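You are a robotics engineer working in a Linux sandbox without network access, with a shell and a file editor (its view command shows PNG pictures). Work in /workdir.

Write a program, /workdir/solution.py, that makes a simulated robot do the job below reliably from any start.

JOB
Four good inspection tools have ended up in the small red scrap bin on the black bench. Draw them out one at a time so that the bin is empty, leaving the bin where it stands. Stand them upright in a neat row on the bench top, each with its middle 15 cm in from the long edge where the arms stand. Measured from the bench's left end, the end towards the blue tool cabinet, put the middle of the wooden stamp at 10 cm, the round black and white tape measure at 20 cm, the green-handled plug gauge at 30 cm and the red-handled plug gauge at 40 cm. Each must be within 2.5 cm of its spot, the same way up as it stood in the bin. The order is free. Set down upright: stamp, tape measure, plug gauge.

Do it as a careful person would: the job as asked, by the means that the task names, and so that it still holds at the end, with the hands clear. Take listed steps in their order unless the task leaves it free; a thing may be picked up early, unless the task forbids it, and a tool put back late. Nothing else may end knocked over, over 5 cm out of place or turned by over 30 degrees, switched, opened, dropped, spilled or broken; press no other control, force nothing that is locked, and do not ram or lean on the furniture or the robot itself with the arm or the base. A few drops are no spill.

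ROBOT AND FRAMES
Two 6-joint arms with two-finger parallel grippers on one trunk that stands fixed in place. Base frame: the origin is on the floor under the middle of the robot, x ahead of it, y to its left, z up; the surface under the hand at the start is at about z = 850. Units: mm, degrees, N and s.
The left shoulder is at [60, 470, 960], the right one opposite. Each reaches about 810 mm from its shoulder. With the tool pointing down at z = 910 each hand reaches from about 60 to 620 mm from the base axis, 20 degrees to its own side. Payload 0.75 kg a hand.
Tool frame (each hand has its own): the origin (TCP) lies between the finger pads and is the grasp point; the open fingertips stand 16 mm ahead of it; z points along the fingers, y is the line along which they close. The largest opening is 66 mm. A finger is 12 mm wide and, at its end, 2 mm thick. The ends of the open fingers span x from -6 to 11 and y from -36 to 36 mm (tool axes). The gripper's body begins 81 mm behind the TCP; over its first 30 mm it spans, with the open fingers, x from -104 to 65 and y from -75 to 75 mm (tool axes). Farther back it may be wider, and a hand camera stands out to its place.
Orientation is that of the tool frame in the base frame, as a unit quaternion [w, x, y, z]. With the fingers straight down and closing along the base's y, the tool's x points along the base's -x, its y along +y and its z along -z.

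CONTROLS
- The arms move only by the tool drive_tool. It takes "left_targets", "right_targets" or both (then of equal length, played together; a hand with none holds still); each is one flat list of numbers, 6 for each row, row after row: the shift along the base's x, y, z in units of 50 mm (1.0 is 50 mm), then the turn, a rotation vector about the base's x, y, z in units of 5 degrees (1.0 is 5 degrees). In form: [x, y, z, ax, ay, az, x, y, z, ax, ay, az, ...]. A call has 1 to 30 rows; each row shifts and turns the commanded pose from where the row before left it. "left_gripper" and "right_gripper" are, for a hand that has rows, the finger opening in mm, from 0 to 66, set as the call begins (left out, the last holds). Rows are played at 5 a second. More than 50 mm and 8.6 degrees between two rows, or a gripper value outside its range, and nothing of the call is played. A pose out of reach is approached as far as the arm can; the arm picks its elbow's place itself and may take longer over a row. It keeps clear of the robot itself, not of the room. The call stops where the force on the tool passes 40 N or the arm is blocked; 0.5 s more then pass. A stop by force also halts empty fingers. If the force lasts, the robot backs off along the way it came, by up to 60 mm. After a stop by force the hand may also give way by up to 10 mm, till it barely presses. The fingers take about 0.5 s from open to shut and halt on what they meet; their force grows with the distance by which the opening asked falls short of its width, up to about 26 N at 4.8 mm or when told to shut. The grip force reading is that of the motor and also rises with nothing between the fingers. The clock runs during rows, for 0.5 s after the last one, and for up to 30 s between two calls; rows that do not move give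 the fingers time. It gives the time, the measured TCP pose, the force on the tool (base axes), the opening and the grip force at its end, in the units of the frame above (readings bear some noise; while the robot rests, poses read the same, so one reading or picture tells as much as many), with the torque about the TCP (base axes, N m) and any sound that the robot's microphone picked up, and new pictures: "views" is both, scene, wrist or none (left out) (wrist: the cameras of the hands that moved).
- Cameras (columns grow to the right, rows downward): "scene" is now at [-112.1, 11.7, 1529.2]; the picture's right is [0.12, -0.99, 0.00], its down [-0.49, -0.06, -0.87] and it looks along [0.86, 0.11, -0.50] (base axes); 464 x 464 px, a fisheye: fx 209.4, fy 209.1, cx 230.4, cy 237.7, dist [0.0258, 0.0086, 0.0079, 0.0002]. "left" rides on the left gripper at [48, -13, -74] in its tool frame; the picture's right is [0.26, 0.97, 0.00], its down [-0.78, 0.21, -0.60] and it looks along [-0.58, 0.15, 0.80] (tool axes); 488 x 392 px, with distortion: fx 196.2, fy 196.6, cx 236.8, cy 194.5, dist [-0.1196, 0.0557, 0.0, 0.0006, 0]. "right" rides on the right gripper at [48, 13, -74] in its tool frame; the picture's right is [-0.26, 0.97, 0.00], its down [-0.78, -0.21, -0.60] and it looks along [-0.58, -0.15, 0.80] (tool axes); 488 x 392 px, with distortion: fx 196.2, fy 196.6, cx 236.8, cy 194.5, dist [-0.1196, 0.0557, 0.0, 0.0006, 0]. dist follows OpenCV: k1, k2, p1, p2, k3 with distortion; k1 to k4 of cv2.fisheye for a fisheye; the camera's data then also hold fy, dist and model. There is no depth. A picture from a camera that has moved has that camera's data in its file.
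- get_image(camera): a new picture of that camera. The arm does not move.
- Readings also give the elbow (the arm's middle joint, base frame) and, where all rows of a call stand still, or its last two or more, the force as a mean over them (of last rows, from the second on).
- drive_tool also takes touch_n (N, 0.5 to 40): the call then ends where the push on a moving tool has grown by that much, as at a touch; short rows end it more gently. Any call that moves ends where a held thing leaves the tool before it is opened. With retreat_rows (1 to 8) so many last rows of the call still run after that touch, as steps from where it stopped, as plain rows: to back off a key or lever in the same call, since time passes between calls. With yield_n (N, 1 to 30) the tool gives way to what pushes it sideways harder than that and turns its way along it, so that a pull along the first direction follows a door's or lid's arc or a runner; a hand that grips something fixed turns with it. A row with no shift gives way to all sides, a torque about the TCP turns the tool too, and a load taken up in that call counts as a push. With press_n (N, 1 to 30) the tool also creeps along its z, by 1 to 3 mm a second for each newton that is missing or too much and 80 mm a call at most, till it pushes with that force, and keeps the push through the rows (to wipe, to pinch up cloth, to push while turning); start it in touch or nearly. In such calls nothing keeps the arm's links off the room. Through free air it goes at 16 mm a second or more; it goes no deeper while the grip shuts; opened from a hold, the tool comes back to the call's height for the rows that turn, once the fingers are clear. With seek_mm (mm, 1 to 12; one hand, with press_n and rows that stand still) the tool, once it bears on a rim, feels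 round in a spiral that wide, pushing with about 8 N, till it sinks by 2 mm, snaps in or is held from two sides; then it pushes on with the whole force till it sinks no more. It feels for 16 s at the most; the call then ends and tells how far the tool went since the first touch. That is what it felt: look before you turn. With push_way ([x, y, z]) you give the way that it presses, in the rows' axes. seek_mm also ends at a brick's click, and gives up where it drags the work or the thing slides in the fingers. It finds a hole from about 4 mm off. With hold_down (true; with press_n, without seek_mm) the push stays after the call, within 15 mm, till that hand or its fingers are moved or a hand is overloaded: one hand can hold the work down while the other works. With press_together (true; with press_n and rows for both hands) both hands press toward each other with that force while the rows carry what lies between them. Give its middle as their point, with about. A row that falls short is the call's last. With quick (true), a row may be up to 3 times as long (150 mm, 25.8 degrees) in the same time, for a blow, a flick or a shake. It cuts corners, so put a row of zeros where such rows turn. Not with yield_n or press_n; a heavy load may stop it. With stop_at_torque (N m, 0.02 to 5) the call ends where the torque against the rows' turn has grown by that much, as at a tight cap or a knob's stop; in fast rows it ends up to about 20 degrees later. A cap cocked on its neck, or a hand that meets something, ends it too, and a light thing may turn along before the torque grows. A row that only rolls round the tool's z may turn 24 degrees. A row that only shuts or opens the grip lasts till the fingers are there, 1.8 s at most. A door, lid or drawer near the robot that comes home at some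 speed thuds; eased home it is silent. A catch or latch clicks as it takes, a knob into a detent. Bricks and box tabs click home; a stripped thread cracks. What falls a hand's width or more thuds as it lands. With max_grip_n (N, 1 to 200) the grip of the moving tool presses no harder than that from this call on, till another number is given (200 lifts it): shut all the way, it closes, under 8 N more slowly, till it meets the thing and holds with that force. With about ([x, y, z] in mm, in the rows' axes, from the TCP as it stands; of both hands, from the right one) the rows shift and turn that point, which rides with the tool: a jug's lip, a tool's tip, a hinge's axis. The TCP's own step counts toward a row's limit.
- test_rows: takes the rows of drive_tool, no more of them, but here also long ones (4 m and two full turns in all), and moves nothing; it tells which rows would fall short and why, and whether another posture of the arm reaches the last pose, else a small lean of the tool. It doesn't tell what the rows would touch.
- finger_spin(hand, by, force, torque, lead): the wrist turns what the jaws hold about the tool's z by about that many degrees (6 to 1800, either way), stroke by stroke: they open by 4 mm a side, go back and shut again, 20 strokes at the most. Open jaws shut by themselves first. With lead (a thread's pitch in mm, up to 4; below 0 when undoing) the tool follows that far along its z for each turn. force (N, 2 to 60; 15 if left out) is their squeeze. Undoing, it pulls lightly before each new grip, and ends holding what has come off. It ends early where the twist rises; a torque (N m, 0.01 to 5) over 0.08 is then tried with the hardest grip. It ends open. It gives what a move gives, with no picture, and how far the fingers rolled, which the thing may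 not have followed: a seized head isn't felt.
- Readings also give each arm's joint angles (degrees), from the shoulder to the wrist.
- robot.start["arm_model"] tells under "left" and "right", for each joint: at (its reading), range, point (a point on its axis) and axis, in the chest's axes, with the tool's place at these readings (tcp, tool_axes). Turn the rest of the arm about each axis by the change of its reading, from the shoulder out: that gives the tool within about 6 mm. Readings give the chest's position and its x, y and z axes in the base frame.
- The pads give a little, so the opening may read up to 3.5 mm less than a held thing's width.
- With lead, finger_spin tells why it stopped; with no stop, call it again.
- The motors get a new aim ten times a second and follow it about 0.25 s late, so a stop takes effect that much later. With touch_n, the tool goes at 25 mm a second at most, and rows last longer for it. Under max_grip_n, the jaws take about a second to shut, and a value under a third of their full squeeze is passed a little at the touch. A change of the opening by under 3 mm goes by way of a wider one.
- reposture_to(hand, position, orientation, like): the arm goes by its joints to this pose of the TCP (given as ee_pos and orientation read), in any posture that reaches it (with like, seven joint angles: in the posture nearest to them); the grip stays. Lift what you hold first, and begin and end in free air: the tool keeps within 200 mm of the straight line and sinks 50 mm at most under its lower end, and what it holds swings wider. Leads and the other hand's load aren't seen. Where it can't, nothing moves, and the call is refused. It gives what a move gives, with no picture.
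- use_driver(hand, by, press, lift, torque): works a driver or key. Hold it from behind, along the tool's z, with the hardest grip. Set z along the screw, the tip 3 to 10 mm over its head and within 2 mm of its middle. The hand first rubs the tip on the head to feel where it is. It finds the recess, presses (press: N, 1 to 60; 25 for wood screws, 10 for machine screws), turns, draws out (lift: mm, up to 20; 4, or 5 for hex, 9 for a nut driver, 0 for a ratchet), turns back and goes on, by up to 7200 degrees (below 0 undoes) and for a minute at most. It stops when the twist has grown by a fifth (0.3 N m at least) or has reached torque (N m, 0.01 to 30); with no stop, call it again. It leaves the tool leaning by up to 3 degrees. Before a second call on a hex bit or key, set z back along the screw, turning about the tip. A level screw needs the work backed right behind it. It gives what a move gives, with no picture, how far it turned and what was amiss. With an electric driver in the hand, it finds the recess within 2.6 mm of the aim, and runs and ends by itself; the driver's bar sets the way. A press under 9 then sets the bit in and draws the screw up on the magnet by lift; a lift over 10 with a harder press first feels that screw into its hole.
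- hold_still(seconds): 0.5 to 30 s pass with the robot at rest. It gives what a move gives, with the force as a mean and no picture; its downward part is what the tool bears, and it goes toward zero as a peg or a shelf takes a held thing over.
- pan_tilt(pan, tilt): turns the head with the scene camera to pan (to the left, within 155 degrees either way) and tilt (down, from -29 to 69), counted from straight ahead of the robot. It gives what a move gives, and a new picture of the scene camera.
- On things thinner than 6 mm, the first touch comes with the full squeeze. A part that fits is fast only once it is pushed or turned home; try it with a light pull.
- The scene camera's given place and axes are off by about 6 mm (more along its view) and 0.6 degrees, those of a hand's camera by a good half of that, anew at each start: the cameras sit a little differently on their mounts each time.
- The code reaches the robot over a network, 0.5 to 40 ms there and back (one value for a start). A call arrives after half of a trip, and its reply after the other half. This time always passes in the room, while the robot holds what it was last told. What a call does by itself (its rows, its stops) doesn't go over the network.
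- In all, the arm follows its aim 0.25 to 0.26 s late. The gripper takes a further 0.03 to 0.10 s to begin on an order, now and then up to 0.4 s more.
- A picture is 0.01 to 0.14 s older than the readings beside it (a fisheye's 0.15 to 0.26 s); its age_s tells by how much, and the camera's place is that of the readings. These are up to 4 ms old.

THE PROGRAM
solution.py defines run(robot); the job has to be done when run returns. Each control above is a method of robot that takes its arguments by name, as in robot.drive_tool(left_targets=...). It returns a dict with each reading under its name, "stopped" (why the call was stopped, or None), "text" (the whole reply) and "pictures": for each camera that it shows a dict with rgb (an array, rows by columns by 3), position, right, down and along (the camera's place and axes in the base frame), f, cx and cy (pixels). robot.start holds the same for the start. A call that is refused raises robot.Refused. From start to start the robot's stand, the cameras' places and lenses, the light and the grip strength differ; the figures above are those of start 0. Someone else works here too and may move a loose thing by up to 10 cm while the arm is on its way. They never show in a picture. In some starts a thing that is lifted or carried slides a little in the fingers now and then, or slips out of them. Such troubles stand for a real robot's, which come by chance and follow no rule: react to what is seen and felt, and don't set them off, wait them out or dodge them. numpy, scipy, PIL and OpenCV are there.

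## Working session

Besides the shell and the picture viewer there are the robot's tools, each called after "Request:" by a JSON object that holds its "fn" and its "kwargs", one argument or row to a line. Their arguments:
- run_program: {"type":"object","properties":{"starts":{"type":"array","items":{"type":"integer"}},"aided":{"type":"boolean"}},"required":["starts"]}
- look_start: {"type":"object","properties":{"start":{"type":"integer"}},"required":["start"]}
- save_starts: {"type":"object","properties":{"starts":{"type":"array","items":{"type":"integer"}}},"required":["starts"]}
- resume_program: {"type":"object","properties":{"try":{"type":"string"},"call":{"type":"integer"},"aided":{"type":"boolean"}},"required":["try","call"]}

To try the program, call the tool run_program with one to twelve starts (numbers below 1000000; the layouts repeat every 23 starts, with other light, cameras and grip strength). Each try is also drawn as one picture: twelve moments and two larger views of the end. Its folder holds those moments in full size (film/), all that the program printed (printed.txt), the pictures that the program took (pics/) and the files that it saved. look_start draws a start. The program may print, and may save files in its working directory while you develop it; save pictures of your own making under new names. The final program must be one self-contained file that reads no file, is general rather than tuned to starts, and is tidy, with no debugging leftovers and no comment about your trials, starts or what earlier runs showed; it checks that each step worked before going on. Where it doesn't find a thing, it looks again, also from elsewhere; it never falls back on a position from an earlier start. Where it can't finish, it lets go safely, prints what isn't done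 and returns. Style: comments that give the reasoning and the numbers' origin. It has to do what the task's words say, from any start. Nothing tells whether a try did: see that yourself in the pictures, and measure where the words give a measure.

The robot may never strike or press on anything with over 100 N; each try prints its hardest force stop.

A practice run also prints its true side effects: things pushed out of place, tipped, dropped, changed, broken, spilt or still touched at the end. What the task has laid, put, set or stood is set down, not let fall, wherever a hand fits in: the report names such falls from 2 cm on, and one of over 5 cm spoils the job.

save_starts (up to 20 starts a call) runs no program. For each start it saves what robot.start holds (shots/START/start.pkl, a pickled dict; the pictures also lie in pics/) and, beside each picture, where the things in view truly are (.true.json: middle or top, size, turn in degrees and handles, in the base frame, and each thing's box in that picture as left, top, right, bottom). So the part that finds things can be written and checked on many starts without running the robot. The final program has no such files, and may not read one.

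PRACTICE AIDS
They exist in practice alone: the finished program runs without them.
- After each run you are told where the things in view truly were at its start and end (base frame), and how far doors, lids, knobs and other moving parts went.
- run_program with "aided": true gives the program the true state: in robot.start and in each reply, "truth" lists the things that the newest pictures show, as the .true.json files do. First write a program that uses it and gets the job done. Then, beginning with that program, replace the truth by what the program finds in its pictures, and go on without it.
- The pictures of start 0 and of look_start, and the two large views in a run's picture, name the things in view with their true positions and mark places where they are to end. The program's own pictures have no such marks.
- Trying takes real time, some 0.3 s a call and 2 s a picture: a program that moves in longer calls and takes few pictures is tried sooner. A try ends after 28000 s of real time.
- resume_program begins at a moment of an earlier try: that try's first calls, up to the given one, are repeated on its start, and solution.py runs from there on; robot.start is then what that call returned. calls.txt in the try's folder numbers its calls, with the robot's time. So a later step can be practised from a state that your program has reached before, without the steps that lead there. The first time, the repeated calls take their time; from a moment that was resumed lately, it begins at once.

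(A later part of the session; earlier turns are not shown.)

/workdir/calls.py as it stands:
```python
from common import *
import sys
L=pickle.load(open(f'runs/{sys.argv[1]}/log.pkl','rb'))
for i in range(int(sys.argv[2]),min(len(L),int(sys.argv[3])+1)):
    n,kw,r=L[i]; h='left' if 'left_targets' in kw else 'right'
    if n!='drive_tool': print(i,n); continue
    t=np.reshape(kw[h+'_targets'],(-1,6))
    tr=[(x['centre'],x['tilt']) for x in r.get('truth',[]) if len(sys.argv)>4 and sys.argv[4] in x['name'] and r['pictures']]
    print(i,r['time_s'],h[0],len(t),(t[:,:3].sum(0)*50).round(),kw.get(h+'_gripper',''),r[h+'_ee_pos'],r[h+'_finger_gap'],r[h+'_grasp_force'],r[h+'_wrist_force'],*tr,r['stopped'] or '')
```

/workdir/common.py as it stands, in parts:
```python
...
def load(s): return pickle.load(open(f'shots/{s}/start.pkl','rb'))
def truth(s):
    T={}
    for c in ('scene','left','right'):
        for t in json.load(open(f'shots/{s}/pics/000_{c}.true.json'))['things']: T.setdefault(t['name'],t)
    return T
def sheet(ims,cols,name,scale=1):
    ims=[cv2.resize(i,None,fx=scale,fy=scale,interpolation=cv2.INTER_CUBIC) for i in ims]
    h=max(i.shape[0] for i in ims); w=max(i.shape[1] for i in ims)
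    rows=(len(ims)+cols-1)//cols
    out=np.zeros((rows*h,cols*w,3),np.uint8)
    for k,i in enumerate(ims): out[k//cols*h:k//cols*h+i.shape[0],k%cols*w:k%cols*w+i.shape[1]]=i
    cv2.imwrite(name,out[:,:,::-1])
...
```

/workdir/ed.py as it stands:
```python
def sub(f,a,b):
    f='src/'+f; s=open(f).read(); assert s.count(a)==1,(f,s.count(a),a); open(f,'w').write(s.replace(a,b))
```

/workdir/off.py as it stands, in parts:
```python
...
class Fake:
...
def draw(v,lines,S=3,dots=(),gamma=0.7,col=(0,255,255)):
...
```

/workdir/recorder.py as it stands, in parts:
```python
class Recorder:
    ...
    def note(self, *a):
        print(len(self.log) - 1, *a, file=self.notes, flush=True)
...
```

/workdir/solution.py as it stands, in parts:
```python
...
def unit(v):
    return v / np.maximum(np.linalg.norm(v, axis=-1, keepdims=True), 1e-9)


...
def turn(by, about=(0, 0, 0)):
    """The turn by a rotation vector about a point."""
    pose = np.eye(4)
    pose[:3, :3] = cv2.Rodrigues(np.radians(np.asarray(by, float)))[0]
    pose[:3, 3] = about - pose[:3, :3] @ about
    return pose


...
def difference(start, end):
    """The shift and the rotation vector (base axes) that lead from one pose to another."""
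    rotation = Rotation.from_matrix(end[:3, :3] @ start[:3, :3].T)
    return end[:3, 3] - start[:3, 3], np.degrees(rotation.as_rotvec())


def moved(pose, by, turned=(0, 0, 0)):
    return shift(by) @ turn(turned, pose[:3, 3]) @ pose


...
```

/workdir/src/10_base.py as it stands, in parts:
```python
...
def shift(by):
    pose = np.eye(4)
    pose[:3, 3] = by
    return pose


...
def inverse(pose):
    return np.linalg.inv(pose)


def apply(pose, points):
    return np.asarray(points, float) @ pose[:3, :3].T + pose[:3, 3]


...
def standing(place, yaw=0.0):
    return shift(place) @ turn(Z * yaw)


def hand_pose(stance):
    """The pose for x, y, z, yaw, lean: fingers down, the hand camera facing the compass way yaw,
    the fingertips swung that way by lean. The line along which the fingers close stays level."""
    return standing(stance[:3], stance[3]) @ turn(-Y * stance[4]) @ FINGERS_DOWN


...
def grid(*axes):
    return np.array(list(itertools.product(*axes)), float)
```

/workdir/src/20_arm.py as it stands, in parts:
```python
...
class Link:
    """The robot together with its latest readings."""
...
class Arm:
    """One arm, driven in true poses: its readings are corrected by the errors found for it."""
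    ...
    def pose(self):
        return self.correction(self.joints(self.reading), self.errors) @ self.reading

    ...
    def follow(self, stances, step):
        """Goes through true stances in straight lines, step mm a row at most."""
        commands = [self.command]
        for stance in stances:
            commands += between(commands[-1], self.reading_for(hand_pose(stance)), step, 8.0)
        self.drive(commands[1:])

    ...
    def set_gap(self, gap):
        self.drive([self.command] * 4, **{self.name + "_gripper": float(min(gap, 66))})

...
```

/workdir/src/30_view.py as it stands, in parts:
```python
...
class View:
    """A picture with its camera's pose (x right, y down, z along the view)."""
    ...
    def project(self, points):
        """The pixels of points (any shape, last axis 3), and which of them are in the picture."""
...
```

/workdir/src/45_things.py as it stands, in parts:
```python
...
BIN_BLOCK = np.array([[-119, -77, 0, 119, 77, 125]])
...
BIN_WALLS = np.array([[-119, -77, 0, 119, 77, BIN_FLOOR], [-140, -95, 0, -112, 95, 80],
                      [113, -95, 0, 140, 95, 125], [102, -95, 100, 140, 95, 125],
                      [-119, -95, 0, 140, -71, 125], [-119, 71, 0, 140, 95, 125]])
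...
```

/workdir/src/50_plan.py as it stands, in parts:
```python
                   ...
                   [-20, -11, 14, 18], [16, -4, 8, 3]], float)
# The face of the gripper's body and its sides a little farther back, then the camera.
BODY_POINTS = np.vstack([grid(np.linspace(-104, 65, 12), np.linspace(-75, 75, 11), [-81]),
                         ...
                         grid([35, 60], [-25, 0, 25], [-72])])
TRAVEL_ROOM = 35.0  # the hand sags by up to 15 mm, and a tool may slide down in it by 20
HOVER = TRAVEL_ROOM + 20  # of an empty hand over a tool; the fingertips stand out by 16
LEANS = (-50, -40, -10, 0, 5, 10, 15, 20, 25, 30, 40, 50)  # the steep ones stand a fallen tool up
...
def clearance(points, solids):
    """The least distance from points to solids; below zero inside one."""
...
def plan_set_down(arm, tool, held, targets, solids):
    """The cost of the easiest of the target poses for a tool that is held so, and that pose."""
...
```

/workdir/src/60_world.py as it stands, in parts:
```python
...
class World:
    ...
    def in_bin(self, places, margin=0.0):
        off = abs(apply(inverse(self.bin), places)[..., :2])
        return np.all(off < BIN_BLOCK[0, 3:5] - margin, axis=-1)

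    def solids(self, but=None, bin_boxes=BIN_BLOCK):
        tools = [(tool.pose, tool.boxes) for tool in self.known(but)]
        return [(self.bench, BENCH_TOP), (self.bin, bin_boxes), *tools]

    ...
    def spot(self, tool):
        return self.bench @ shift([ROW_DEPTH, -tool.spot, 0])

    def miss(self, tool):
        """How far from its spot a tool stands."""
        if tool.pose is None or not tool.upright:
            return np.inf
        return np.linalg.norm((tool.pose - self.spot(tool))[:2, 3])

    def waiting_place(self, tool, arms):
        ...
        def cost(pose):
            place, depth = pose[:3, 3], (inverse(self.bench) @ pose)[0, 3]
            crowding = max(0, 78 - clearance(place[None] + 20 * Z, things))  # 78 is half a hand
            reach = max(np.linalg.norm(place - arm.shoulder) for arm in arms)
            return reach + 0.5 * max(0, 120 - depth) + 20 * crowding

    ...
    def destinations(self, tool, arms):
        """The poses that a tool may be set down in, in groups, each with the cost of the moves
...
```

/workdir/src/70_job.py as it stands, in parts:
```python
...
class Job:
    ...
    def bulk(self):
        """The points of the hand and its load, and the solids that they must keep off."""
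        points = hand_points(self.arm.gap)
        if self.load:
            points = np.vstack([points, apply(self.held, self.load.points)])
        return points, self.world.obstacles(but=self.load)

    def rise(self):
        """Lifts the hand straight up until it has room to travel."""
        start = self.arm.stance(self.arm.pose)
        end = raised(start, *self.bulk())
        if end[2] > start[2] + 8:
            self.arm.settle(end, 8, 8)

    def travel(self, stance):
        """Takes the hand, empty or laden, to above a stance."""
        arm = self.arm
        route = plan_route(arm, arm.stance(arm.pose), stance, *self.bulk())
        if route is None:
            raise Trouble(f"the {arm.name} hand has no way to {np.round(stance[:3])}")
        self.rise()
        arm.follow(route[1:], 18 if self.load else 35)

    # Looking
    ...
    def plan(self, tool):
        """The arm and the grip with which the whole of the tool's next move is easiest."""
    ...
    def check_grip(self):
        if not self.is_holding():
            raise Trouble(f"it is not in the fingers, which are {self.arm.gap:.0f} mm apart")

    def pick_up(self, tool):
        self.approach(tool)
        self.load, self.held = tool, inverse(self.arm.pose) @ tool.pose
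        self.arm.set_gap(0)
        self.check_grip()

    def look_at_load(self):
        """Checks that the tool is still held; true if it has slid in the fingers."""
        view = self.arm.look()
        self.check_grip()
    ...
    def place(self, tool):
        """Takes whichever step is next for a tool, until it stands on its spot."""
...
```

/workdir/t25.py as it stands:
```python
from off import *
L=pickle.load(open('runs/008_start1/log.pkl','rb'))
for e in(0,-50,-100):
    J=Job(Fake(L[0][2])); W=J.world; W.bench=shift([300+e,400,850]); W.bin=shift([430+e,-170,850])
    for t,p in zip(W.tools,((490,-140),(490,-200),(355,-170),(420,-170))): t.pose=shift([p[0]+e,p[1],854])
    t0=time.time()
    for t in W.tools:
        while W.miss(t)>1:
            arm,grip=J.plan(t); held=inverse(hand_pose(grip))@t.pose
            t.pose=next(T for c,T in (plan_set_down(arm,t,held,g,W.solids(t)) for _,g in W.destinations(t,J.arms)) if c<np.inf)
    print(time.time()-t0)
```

```bash
cd /workdir; python3 - <<'E'
from ed import sub
sub('50_plan.py','''HOVER = TRAVEL_ROOM + 20  # of an empty hand over a tool; the fingertips stand out by 16''','''HOVER = 45.0  # of an empty hand over a tool; the fingertips take up 16 mm of it''')
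sub('60_world.py','''max(0, 78 - clearance(place[None] + 20 * Z, things))  # 78 is half a hand''','''max(0, 70 - clearance(place[None] + 20 * Z, things))  # for open fingers''')
E
python3 t25.py;  python3 calls.py 010_start21 82 90 green;python3 calls.py 010_start21 108 114 red; python3 calls.py 010_start21 194 199 tape; python3 calls.py 010_start15 181 199 tape; grep -A4 "^187" runs/010_start15/notes.txt
```

```text
plan green right 54 [ 490. -140.  942.   60.   25.] 9 [355.   0. 938.  45.  25.]
plan green left 8 [355.   0. 922. -60.  15.] 46 [450. 100. 922. -45.  15.]
plan red p right 34 [ 490. -200.  942.  -30.   25.] 9 [450.  -0. 938.  45.  25.]
plan stamp right 37 [ 355. -170.  906.    0.    5.] 9 [355.  -0. 902.  90.   5.]
plan stamp left 8 [355.   0. 902. -60.  10.] 20 [450. 300. 902.  30.  10.]
plan tape  right 46 [ 420. -170.  905.   90.    0.] 11 [355.   0. 901.  90.   0.]
plan tape  left 9 [355.   0. 890. -90.  10.] 14 [450. 200. 890. -90.  10.]
12.32785677909851
plan green right 52 [ 440. -140.  942.   60.   20.] 9 [345.  -0. 938.  60.  20.]
plan green left 6 [345.   0. 922. -60.  10.] 40 [400. 100. 922. -45.  10.]
plan red p right 22 [ 440. -200.  934.  -45.   20.] 12 [400.   0. 930.  60.  20.]
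plan stamp right 29 [ 305. -170.  906.    0.    0.] 12 [305.   0. 902.  75.   0.]
plan stamp left 6 [ 305.    0.  902. -105.    5.] 15 [400. 300. 902.  -0.   5.]
plan tape  right 39 [ 370. -170.  905.   90.    0.] 11 [305.   0. 901.  90.   0.]
plan tape  left 9 [305.   0. 890. -90.  10.] 13 [400. 200. 890. -90.  10.]
16.941852569580078
plan green right 43 [ 390. -140.  950.   75.   30.] 9 [350. 100. 946.  60.  30.]
plan red p right 19 [ 390. -200.  934.  -45.   15.] 9 [350.   0. 930.  60.  15.]
plan stamp right 28 [ 255. -170.  906.    0.    0.] 12 [255.   0. 902.  75.   0.]
plan stamp left 6 [255.   0. 902.   0.   0.] 18 [350. 300. 902. -75.   0.]
plan tape  right 38 [ 320. -170.  905.   90.    0.] 11 [255.   0. 901.  90.   0.]
plan tape  left 8 [255.   0. 890. -90.  10.] 13 [350. 200. 890. -90.  10.]
13.049804925918579
82 152.4 l 1 [ 0. -0. -5.]  [343.2, -2.2, 926.5] 46.9 0.0 [-7.2, 13.1, -1.9] 
83 153.1 l 1 [ 0. -1. -5.]  [342.8, -1.9, 924.1] 46.9 0.2 [-10.2, 16.8, -1.5] 
84 154.6 l 4 [0. 0. 0.] 0.0 [343.0, -2.7, 923.6] 17.2 21.1 [-8.8, 14.7, -0.6] 
85 155.8 l 3 [ 0.  0. 36.]  [342.4, -2.2, 950.8] 16.8 20.8 [-11.4, 19.3, -8.5] 
86 156.6 l 1 [ 1. -1.  8.]  [343.0, -3.4, 955.7] 16.6 20.9 [-9.2, 15.5, -8.7] 
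87 159.5 l 12 [ 56. 101.  -7.]  [399.1, 93.9, 941.8] 16.6 21.6 [17.3, -18.6, 0.3] 
88 160.2 l 1 [0. 0. 0.]  [399.1, 94.2, 941.8] 16.6 20.4 [16.6, -18.1, -0.1] ([399.0, 100.0, 908.0], 2) 
89 161.8 l 3 [ 0.  0. 32.]  [398.7, 95.8, 968.8] 16.6 21.3 [0.6, 0.4, -10.7] 
90 162.7 l 2 [  1.  -2. -17.]  [400.5, 92.5, 966.0] 16.6 20.8 [12.3, -13.0, 2.9] 
108 190.2 r 5 [  0.  -1. -56.]  [435.5, -199.8, 932.2] 31.2 0.0 [1.3, 1.4, 6.8] 
109 191.7 r 4 [0. 0. 0.] 0.0 [435.5, -199.8, 931.5] 16.5 20.8 [-2.9, -1.2, 6.5] 
110 195.1 r 14 [  0.   0. 157.]  [436.6, -198.4, 1075.9] 15.1 21.0 [-10.4, -9.2, -12.1] 
111 196.0 r 2 [-1. -1. 12.]  [437.2, -198.3, 1084.9] 15.1 21.4 [-8.1, -5.2, -12.2] 
112 202.2 r 28 [ -37.  202. -130.]  [398.0, -4.2, 960.4] 15.1 20.8 [-14.3, -19.0, -4.6] 
113 202.9 r 1 [0. 0. 0.]  [398.0, -3.7, 960.7] 15.1 21.0 [-14.6, -19.6, -4.9] ([399.0, -3.0, 918.0], 2) 
114 204.5 r 3 [ 0.  0. 27.]  [398.7, -1.4, 987.9] 15.1 21.1 [-16.8, -21.9, -9.5] 
194 319.5 r 4 [  0.   1. -41.]  [364.2, -168.3, 907.8] 47.1 0.1 [1.7, 0.8, 6.1] 
195 321.0 r 4 [0. 0. 0.] 0.0 [364.3, -168.6, 906.6] 31.6 21.4 [-4.8, -4.1, 2.8] 
196 323.6 r 14 [  0.   0. 157.]  [364.0, -167.7, 982.8] 0.0 14.3 [3.0, 3.4, 4.5] stopped in row 10 (right hand): the held thing left the tool; the commanded pose is now the measured one
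197 325.0 r 4 [0. 0. 0.] 0.0 [363.6, -168.2, 981.2] 0.0 14.4 [3.1, 3.5, 5.3] 
198 326.5 r 4 [0. 0. 0.] 10.0 [363.7, -168.1, 979.5] 10.0 0.1 [4.1, 4.7, 4.6] 
199 327.8 r 4 [ 0.  0. 48.]  [364.7, -168.4, 1015.8] 10.0 0.0 [-1.8, -2.6, -7.1] 
181 305.1 l 1 [0. 0. 0.]  [259.6, 35.2, 940.3] 62.0 0.1 [2.5, -3.4, 6.7] ([254.0, 32.0, 883.0], 1) 
182 307.2 l 5 [  1.  -0. -49.]  [260.1, 34.2, 891.7] 62.0 0.0 [1.1, -4.0, 6.4] 
183 308.8 l 4 [0. 0. 0.] 0.0 [260.1, 34.3, 890.6] 31.6 32.6 [-6.0, 12.5, 0.0] 
184 310.4 l 4 [ 0.  0. 36.]  [258.1, 38.7, 904.0] 31.6 32.5 [-3.4, 5.7, -9.7] 
185 311.6 l 2 [ 2. -4. 23.]  [259.8, 33.8, 924.8] 31.6 33.3 [2.7, -7.2, -0.9] 
186 317.7 l 28 [ 91. 174. -17.]  [349.0, 207.4, 928.6] 31.6 33.1 [-13.9, 10.6, -6.0] 
187 318.4 l 1 [0. 0. 0.]  [349.6, 207.2, 929.1] 31.6 33.3 [-13.2, 9.9, -4.7] ([346.0, 206.0, 888.0], 1) 
188 320.6 l 3 [ 0.  0. 32.]  [350.3, 207.6, 945.3] 31.6 32.6 [0.7, 0.8, -12.8] 
189 321.5 l 2 [-0. -0. 16.]  [351.2, 206.8, 962.1] 31.6 32.7 [1.1, 0.0, -13.4] 
190 322.4 l 2 [ -1.  -1. -18.]  [349.3, 205.2, 960.8] 31.6 33.4 [-10.9, 8.2, -2.4] 
191 323.1 l 1 [0. 0. 0.]  [349.5, 205.1, 960.8] 31.6 32.9 [-9.7, 7.3, -3.9] ([345.0, 203.0, 919.0], 2) 
192 325.2 l 2 [  4.  -2. -15.]  [355.3, 202.1, 950.6] 31.6 33.4 [2.1, -1.4, 4.9] 
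193 326.1 l 2 [ -2.   1. -18.]  [353.4, 203.1, 932.9] 31.6 33.2 [3.2, 0.2, 4.8] 
194 326.8 l 1 [ 0.  0. -3.]  [352.9, 203.7, 929.3] 31.6 33.0 [1.7, -0.6, 5.6] 
195 327.5 l 1 [ 0.  0. -3.]  [353.8, 202.9, 926.9] 31.6 33.3 [2.5, -0.8, 5.2] 
196 328.2 l 1 [ 0.  0. -3.]  [353.6, 201.8, 925.1] 31.6 33.1 [5.7, -3.3, 10.1] 
197 329.0 l 1 [ 0.  0. -3.]  [353.4, 201.2, 924.5] 31.6 32.8 [6.8, -4.8, 18.4] 
198 329.7 l 1 [ 0.  0. -3.]  [353.6, 201.1, 924.4] 31.6 32.5 [5.8, -3.3, 21.5] 
199 330.4 l 1 [0. 0. 5.]  [353.5, 201.1, 924.4] 31.6 33.4 [1.9, -0.9, 10.6] 
187 held tape  [ -0.1   1.9 -30.7] [0.3 0.1 0.4] 0.38
191 held tape  [-0.2  0.3 -0.1] [-0.1  0.  -0. ] 0.38
198 down tape  2.6 5.3 31.6
203 found tape  18 [355.4 192.1 850.3] -1 0 0.46
206 found stamp 18 [359.3 294.3 850.3] -1 0 0.64
```

```bash
cd /workdir; cat src/*.py > solution.py; cat >> solution.py <<'E'

def job(robot):
    robot.pan_tilt(pan=-12, tilt=33)
    eye=np.array([-112,12,1529.]); c=np.array([110,-40,1380.]); look=unit(c-eye); z=unit(np.cross(Z,look))
    for gap,roll in((66,0),(66,90),(30,90),(30,-90),(30,0)):
        y=look; R=np.c_[np.cross(y,z),y,z]@turn(Z*roll)[:3,:3]
        try:
            robot.reposture_to(hand="right",position=list(map(float,c+90*z)),orientation=list(map(float,np.roll(Rotation.from_matrix(R).as_quat(),1))))
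            robot.drive_tool(right_targets=[0]*24,right_gripper=gap,views="scene")
        except robot.Refused as e: note(e)
E
cat recorder.py >> solution.py
```

```text
(no output)
```

Request:
{"fn": "run_program", "kwargs": {
  "starts": [0],
  "aided": true
}}

```text
start 0: the program ran to its end; ended at 21 s after 11 calls; force stops 0; side effects: none; picture: runs/011_start0/film.png
truly, at the start (base frame, mm): rubber stamp middle [355.0, -170.0, 893.0], turned -90.0 degrees; bench front strip top [425.0, -450.0, 850.0], turned -90.0 degrees; tape measure middle [420.0, -170.0, 887.0], turned -90.0 degrees; green plug gauge middle [490.0, -140.0, 911.0], turned -90.0 degrees; red plug gauge middle [490.0, -200.0, 911.0], turned -90.0 degrees; scrap tray middle [430.0, -170.0, 912.0], turned -90.0 degrees; job card middle [630.0, 210.0, 851.0], turned -87.0 degrees; drilled flange middle [660.0, -100.0, 866.0], turned -145.0 degrees; scrubbing brush middle [647.0, -325.0, 892.0], turned 0.0 degrees
truly, at the end (base frame, mm): rubber stamp middle [355.0, -170.0, 893.0], turned -90.0 degrees; bench front strip top [425.0, -450.0, 850.0], turned -90.0 degrees; tape measure middle [420.0, -170.0, 887.0], turned -90.0 degrees; red plug gauge middle [490.0, -200.0, 911.0], turned -90.0 degrees; scrap tray middle [430.0, -170.0, 912.0], turned -90.0 degrees; job card middle [630.0, 210.0, 851.0], turned -87.0 degrees; drilled flange middle [660.0, -100.0, 866.0], turned -145.0 degrees
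```

```bash
cd /workdir; cat runs/011_start0/notes.txt; cat > t29.py <<'E'
from off import *
L=pickle.load(open('runs/011_start0/log.pkl','rb'))
link=Link(Fake(L[0][2])); a=Arm(link,'right'); ims=[]
for n,kw,r in L:
    link.reply={**link.reply,**r}
    if n=='drive_tool':
        v=View(r['pictures']['scene']); H=a.reading
        ax=0 if abs(H[:3,0]@unit(H[:3,3]-v.pose[:3,3]))<.5 else 1
        e=np.eye(3)[ax]
        d=[apply(H,e*u+Z*w) for u in range(-100,101,25) for w in (0,-50,-81,-111,-150,-200)]
        im=draw(v,[apply(H,[[0,0,0],e*30])],4,d,0.6); c=(v.project(apply(H,[[0,0,-90]]))[0][0]*4).astype(int)
        ims.append(im[c[1]-360:c[1]+360,c[0]-400:c[0]+400])
sheet([ims[k] for k in(0,1,2,3)],2,'v/a.png',0.9)
E
python3 t29.py
```

```text
11 cpu 0.613897896
```

View /workdir/v/a.png

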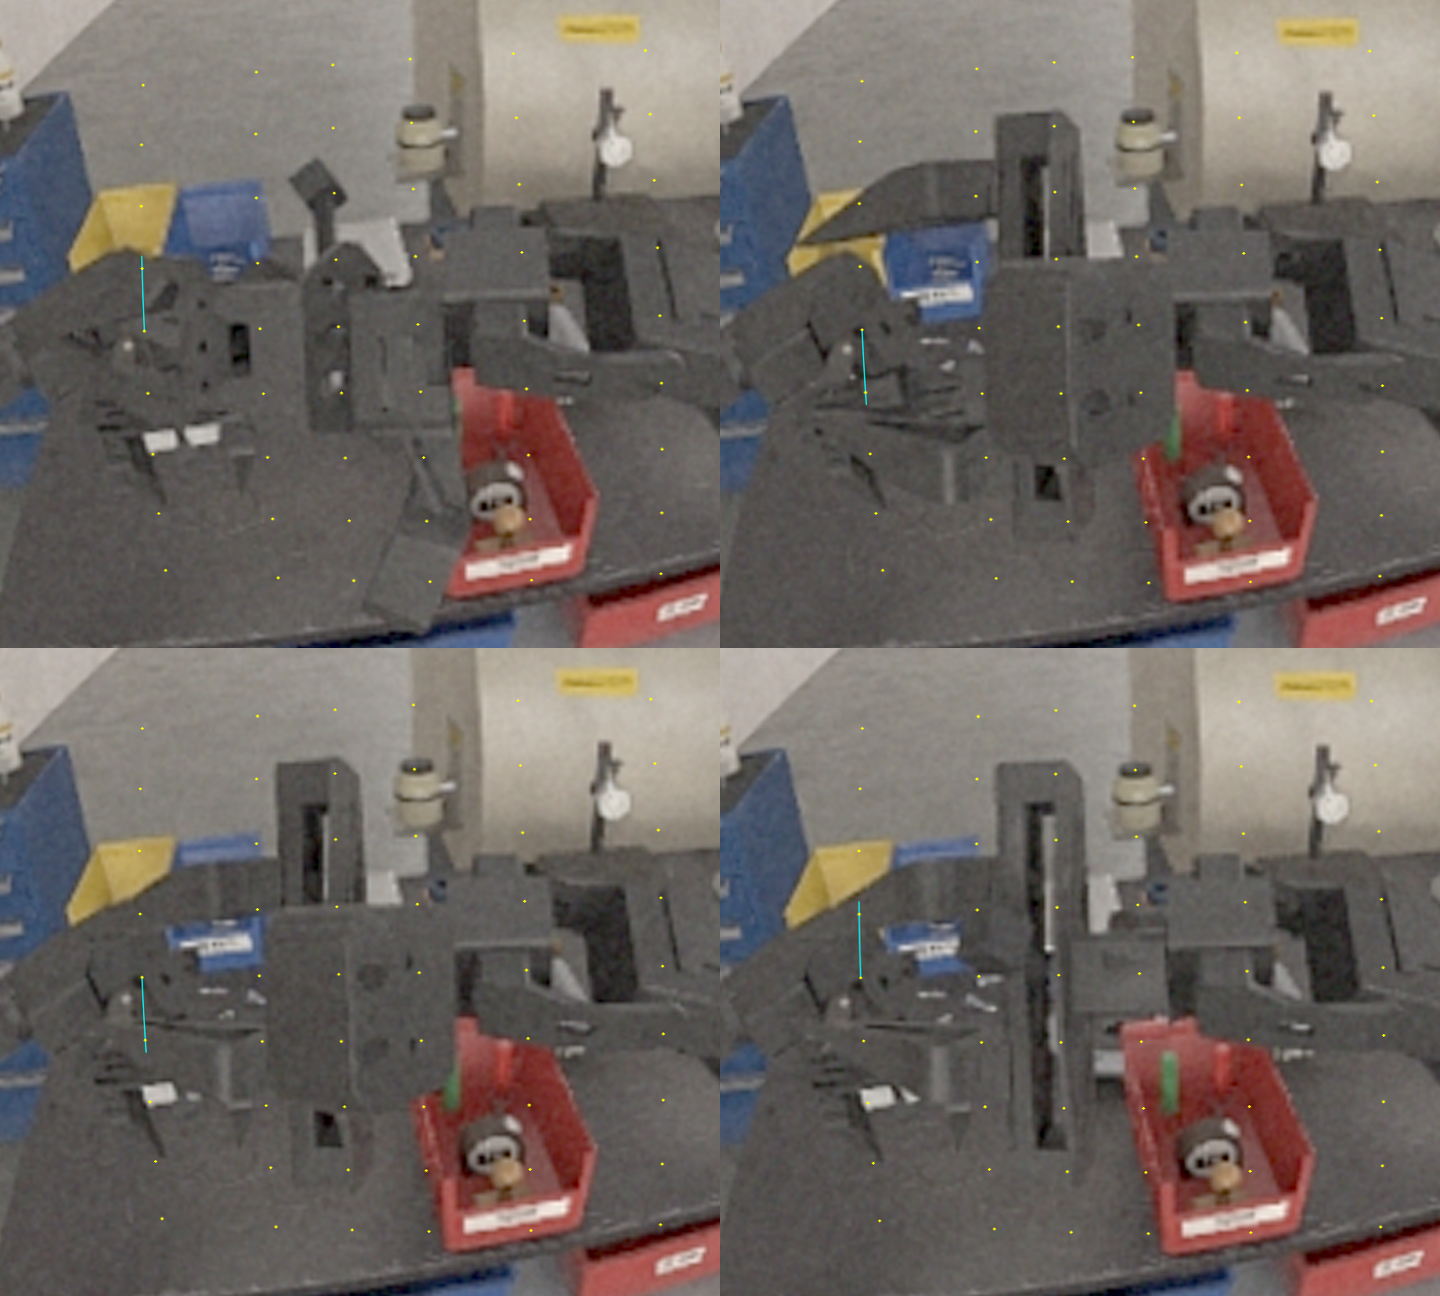

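```bash
cd /workdir; python3 - <<'E'
from common import *
T=truth(0)
for k in('tape measure','green plug gauge','rubber stamp','scrap tray'): print({a:b for a,b in T[k].items() if a not in('box',)})
from ed import sub
s=open('src/50_plan.py').read()
a=s.index("# The face of the gripper's body"); b=s.index('TRAVEL_ROOM =')
s=s[:a]+'''# The gripper's body is a cross: the fingers' rail, the camera on one side of it and a narrow
# bracket on the other. Behind them comes the wrist.
BODY_POINTS = np.vstack([grid(np.linspace(-38, 36, 6), np.linspace(-75, 75, 11), [-81, -111]),
                         grid([45, 57, 68], [-25, 0, 25], [-72, -96]),
                         grid([-50, -65, -80, -122], [-24, 0, 24], [-111]),
                         grid([-95, -108], [-24, 0, 24], [-96]),
                         grid([-45, 0, 45], [-45, 0, 45], [-140, -190])])
'''+s[b:]
s=s.replace('TRAVEL_ROOM = 35.0  # the hand sags by up to 15 mm, and a tool may slide down in it by 20','TRAVEL_ROOM = 35.0  # a tool may slide down in the fingers by most of this\nSAG = 10.0  # of a laden hand under its command, from the task')
open('src/50_plan.py','w').write(s)
sub('70_job.py','''        arm.follow(route[1:], 18 if self.load else 35)
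''','''        if self.load:
            arm.follow(route[1:] + [0, 0, SAG, 0, 0], 18)
        else:
            arm.follow(route[1:], 35)
''')
sub('70_job.py','''        self.arm.set_gap(0)
        self.check_grip()

''','''        self.arm.set_gap(0)
        self.check_grip()
        self.rise()
        self.look_at_load()

''')
E
cat > t30.py <<'E'
from off import *
import builtins
L=pickle.load(open('runs/008_start1/log.pkl','rb'))
import off; off.note=lambda *a:None
e=int(sys.argv[1]); k=int(sys.argv[2])
for x,y in eval(sys.argv[3]):
  out=[]
  for yaw in range(0,360,45):
    J=Job(Fake(L[0][2])); W=J.world; W.bench=shift([300+e,400,850]); W.bin=shift([430+e,-170,850])
    for t,p in zip(W.tools,((490,-140),(490,-200),(355,-170),(420,-170))): t.pose=shift([p[0]+e,p[1],854])
    for t in W.tools[:k]: t.pose=W.spot(t)
    t=W.tools[k]; t.pose=standing([x+e,y,850+4*W.in_bin([x+e,y,850])],yaw)@t.lying[0]; n=0
    if clearance(apply(t.pose,t.points)+Z,W.solids(t,BIN_WALLS if W.in_bin(t.middle) else BIN_BLOCK))<0: out.append('-'); continue
    try:
        while W.miss(t)>1 and n<4:
            arm,grip=J.plan(t); held=inverse(hand_pose(grip))@t.pose; n+=1
            t.pose=next(T for c,T in (plan_set_down(arm,t,held,g,W.solids(t)) for _,g in W.destinations(t,J.arms)) if c<np.inf)
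        out.append(str(n))
    except Trouble: out.append(f'X{n}')
  print(e,k,x,y,*out,flush=True)
E
(timeout 550 python3 t30.py 0 0 "[(360,0),(450,-20),(520,0),(430,150),(430,-170)]" & timeout 550 python3 t30.py 0 2 "[(360,0),(430,200),(430,-170),(360,-170),(390,-140)]"; wait)
```

```text
{'name': 'tape measure', 'centre': [420.0, -170.0, 887.0], 'size': [72.0, 32.0, 67.0], 'yaw': -90.0, 'tilt': 1, 'foot_top_z': [854.0, 921.0]}
{'name': 'green plug gauge', 'centre': [490.0, -140.0, 911.0], 'size': [30.0, 30.0, 115.0], 'yaw': -90.0, 'tilt': 0, 'foot_top_z': [854.0, 969.0]}
{'name': 'rubber stamp', 'centre': [355.0, -170.0, 893.0], 'size': [62.0, 32.0, 78.0], 'yaw': -90.0, 'tilt': 0, 'foot_top_z': [854.0, 932.0], 'handles': [[355.0, -170.0, 915.0]]}
{'name': 'scrap tray', 'centre': [430.0, -170.0, 912.0], 'size': [150.0, 235.0, 125.0], 'yaw': -90.0, 'tilt': 0, 'foot_top_z': [850.0, 975.0], 'handles': [[316.0, -170.0, 915.0]]}
0 0 360 0 2 1 1 2 1 2 2 4
0 2 360 0 2 2 1 2 1 X0 2 2
0 0 450 -20 X0 X0 1 1 X0 X0 4 4
0 2 430 200 2 1 1 2 1 2 2 2
0 2 430 -170 - - - - - - - -
0 2 360 -170 X0 - X0 - X0 - X0 -
0 2 390 -140 - - - - - - - -
0 0 520 0 4 X0 1 1 1 X0 4 4
0 0 430 150 2 1 1 2 1 1 2 2
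0 0 430 -170 - - - - - - - -
```

```bash
cd /workdir; cat > dropper.py <<'E'


class Dropper:
    """practice only: lets the load go at random moments, to try the recovery"""
    def __init__(self, robot):
        self.robot, self.start, self.Refused = robot, robot.start, robot.Refused
        self.rng = np.random.default_rng([SEED, int(abs(sum(robot.start["left_ee_pos"])) * 10)])
        self.cmd = {h: self.read(robot.start, h) for h in ("left", "right")}
        self.rows_left, self.shut, self.count, self.last = None, False, 0, robot.start
    def read(self, r, h):
        p = shift(r[h + "_ee_pos"]); p[:3, :3] = Rotation.from_quat(np.roll(r[h + "_orientation"], -1)).as_matrix(); return p
    def __getattr__(self, name): return getattr(self.robot, name)
    def play(self, h, rows, **kw):
        r = self.last = self.robot.drive_tool(**{h + "_targets": [float(x) for x in np.ravel(rows)]}, **kw)
        for row in rows: self.cmd[h] = moved(self.cmd[h], row[:3] * 50, row[3:] * 5)
        if r["stopped"] or "out of reach" in r["text"]: self.cmd[h] = self.read(r, h)
        return r
    def drive_tool(self, **kw):
        h = "left" if "left_targets" in kw else "right"
        rows = np.reshape(kw.pop(h + "_targets"), (-1, 6)); g = kw.get(h + "_gripper")
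        if g is not None:
            r = self.play(h, rows, **kw)
            fresh = g == 0 and not self.shut and r[h + "_finger_gap"] > 5
            self.shut, self.rows_left = g == 0, None
            if fresh and self.count < MOST and self.rng.random() < CHANCE_DROP:
                self.rows_left = self.rng.integers(3, 32 if r[h + "_ee_pos"][1] < -100 else 18)
            return r
        if self.rows_left is None or self.rows_left >= len(rows):
            if self.rows_left is not None: self.rows_left -= len(rows)
            return self.play(h, rows, **kw)
        k, self.rows_left = self.rows_left, None
        self.count += 1
        if k: self.play(h, rows[:k])
        note("DROP", self.last[h + "_ee_pos"])
        r = self.play(h, np.vstack([rows[k:], np.zeros((2, 6))])[:2], **{h + "_gripper": self.last[h + "_finger_gap"] + (4 if not 19 < self.last[h + "_finger_gap"] < 30 else 11)})
        way, angle = difference(self.cmd[h], self.read(r, h))
        r = self.play(h, np.array([[*way / 50, *angle / 5]]), **{h + "_gripper": 0.0})
        return {**r, "stopped": "the held thing left the tool"}

def job(robot):
    fails = []
    def told(*a, **k):
        if k: return __import__("builtins").print(*a, **k)
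        note("PRINT", *a); fails.append(str(a))
        if sum("no hand" in f for f in fails) >= 2 or len(fails) > 14: raise RuntimeError("given up")
    globals()["print"] = told
    _run(Dropper(robot))
_run = run
E
cat > buildd.sh <<'E'
(cat src/*.py; echo "SEED, MOST, CHANCE_DROP = $1, $2, $3"; cat dropper.py recorder.py) > solution.py
E
sh buildd.sh 1 6 0.5
```

```text
(no output)
```

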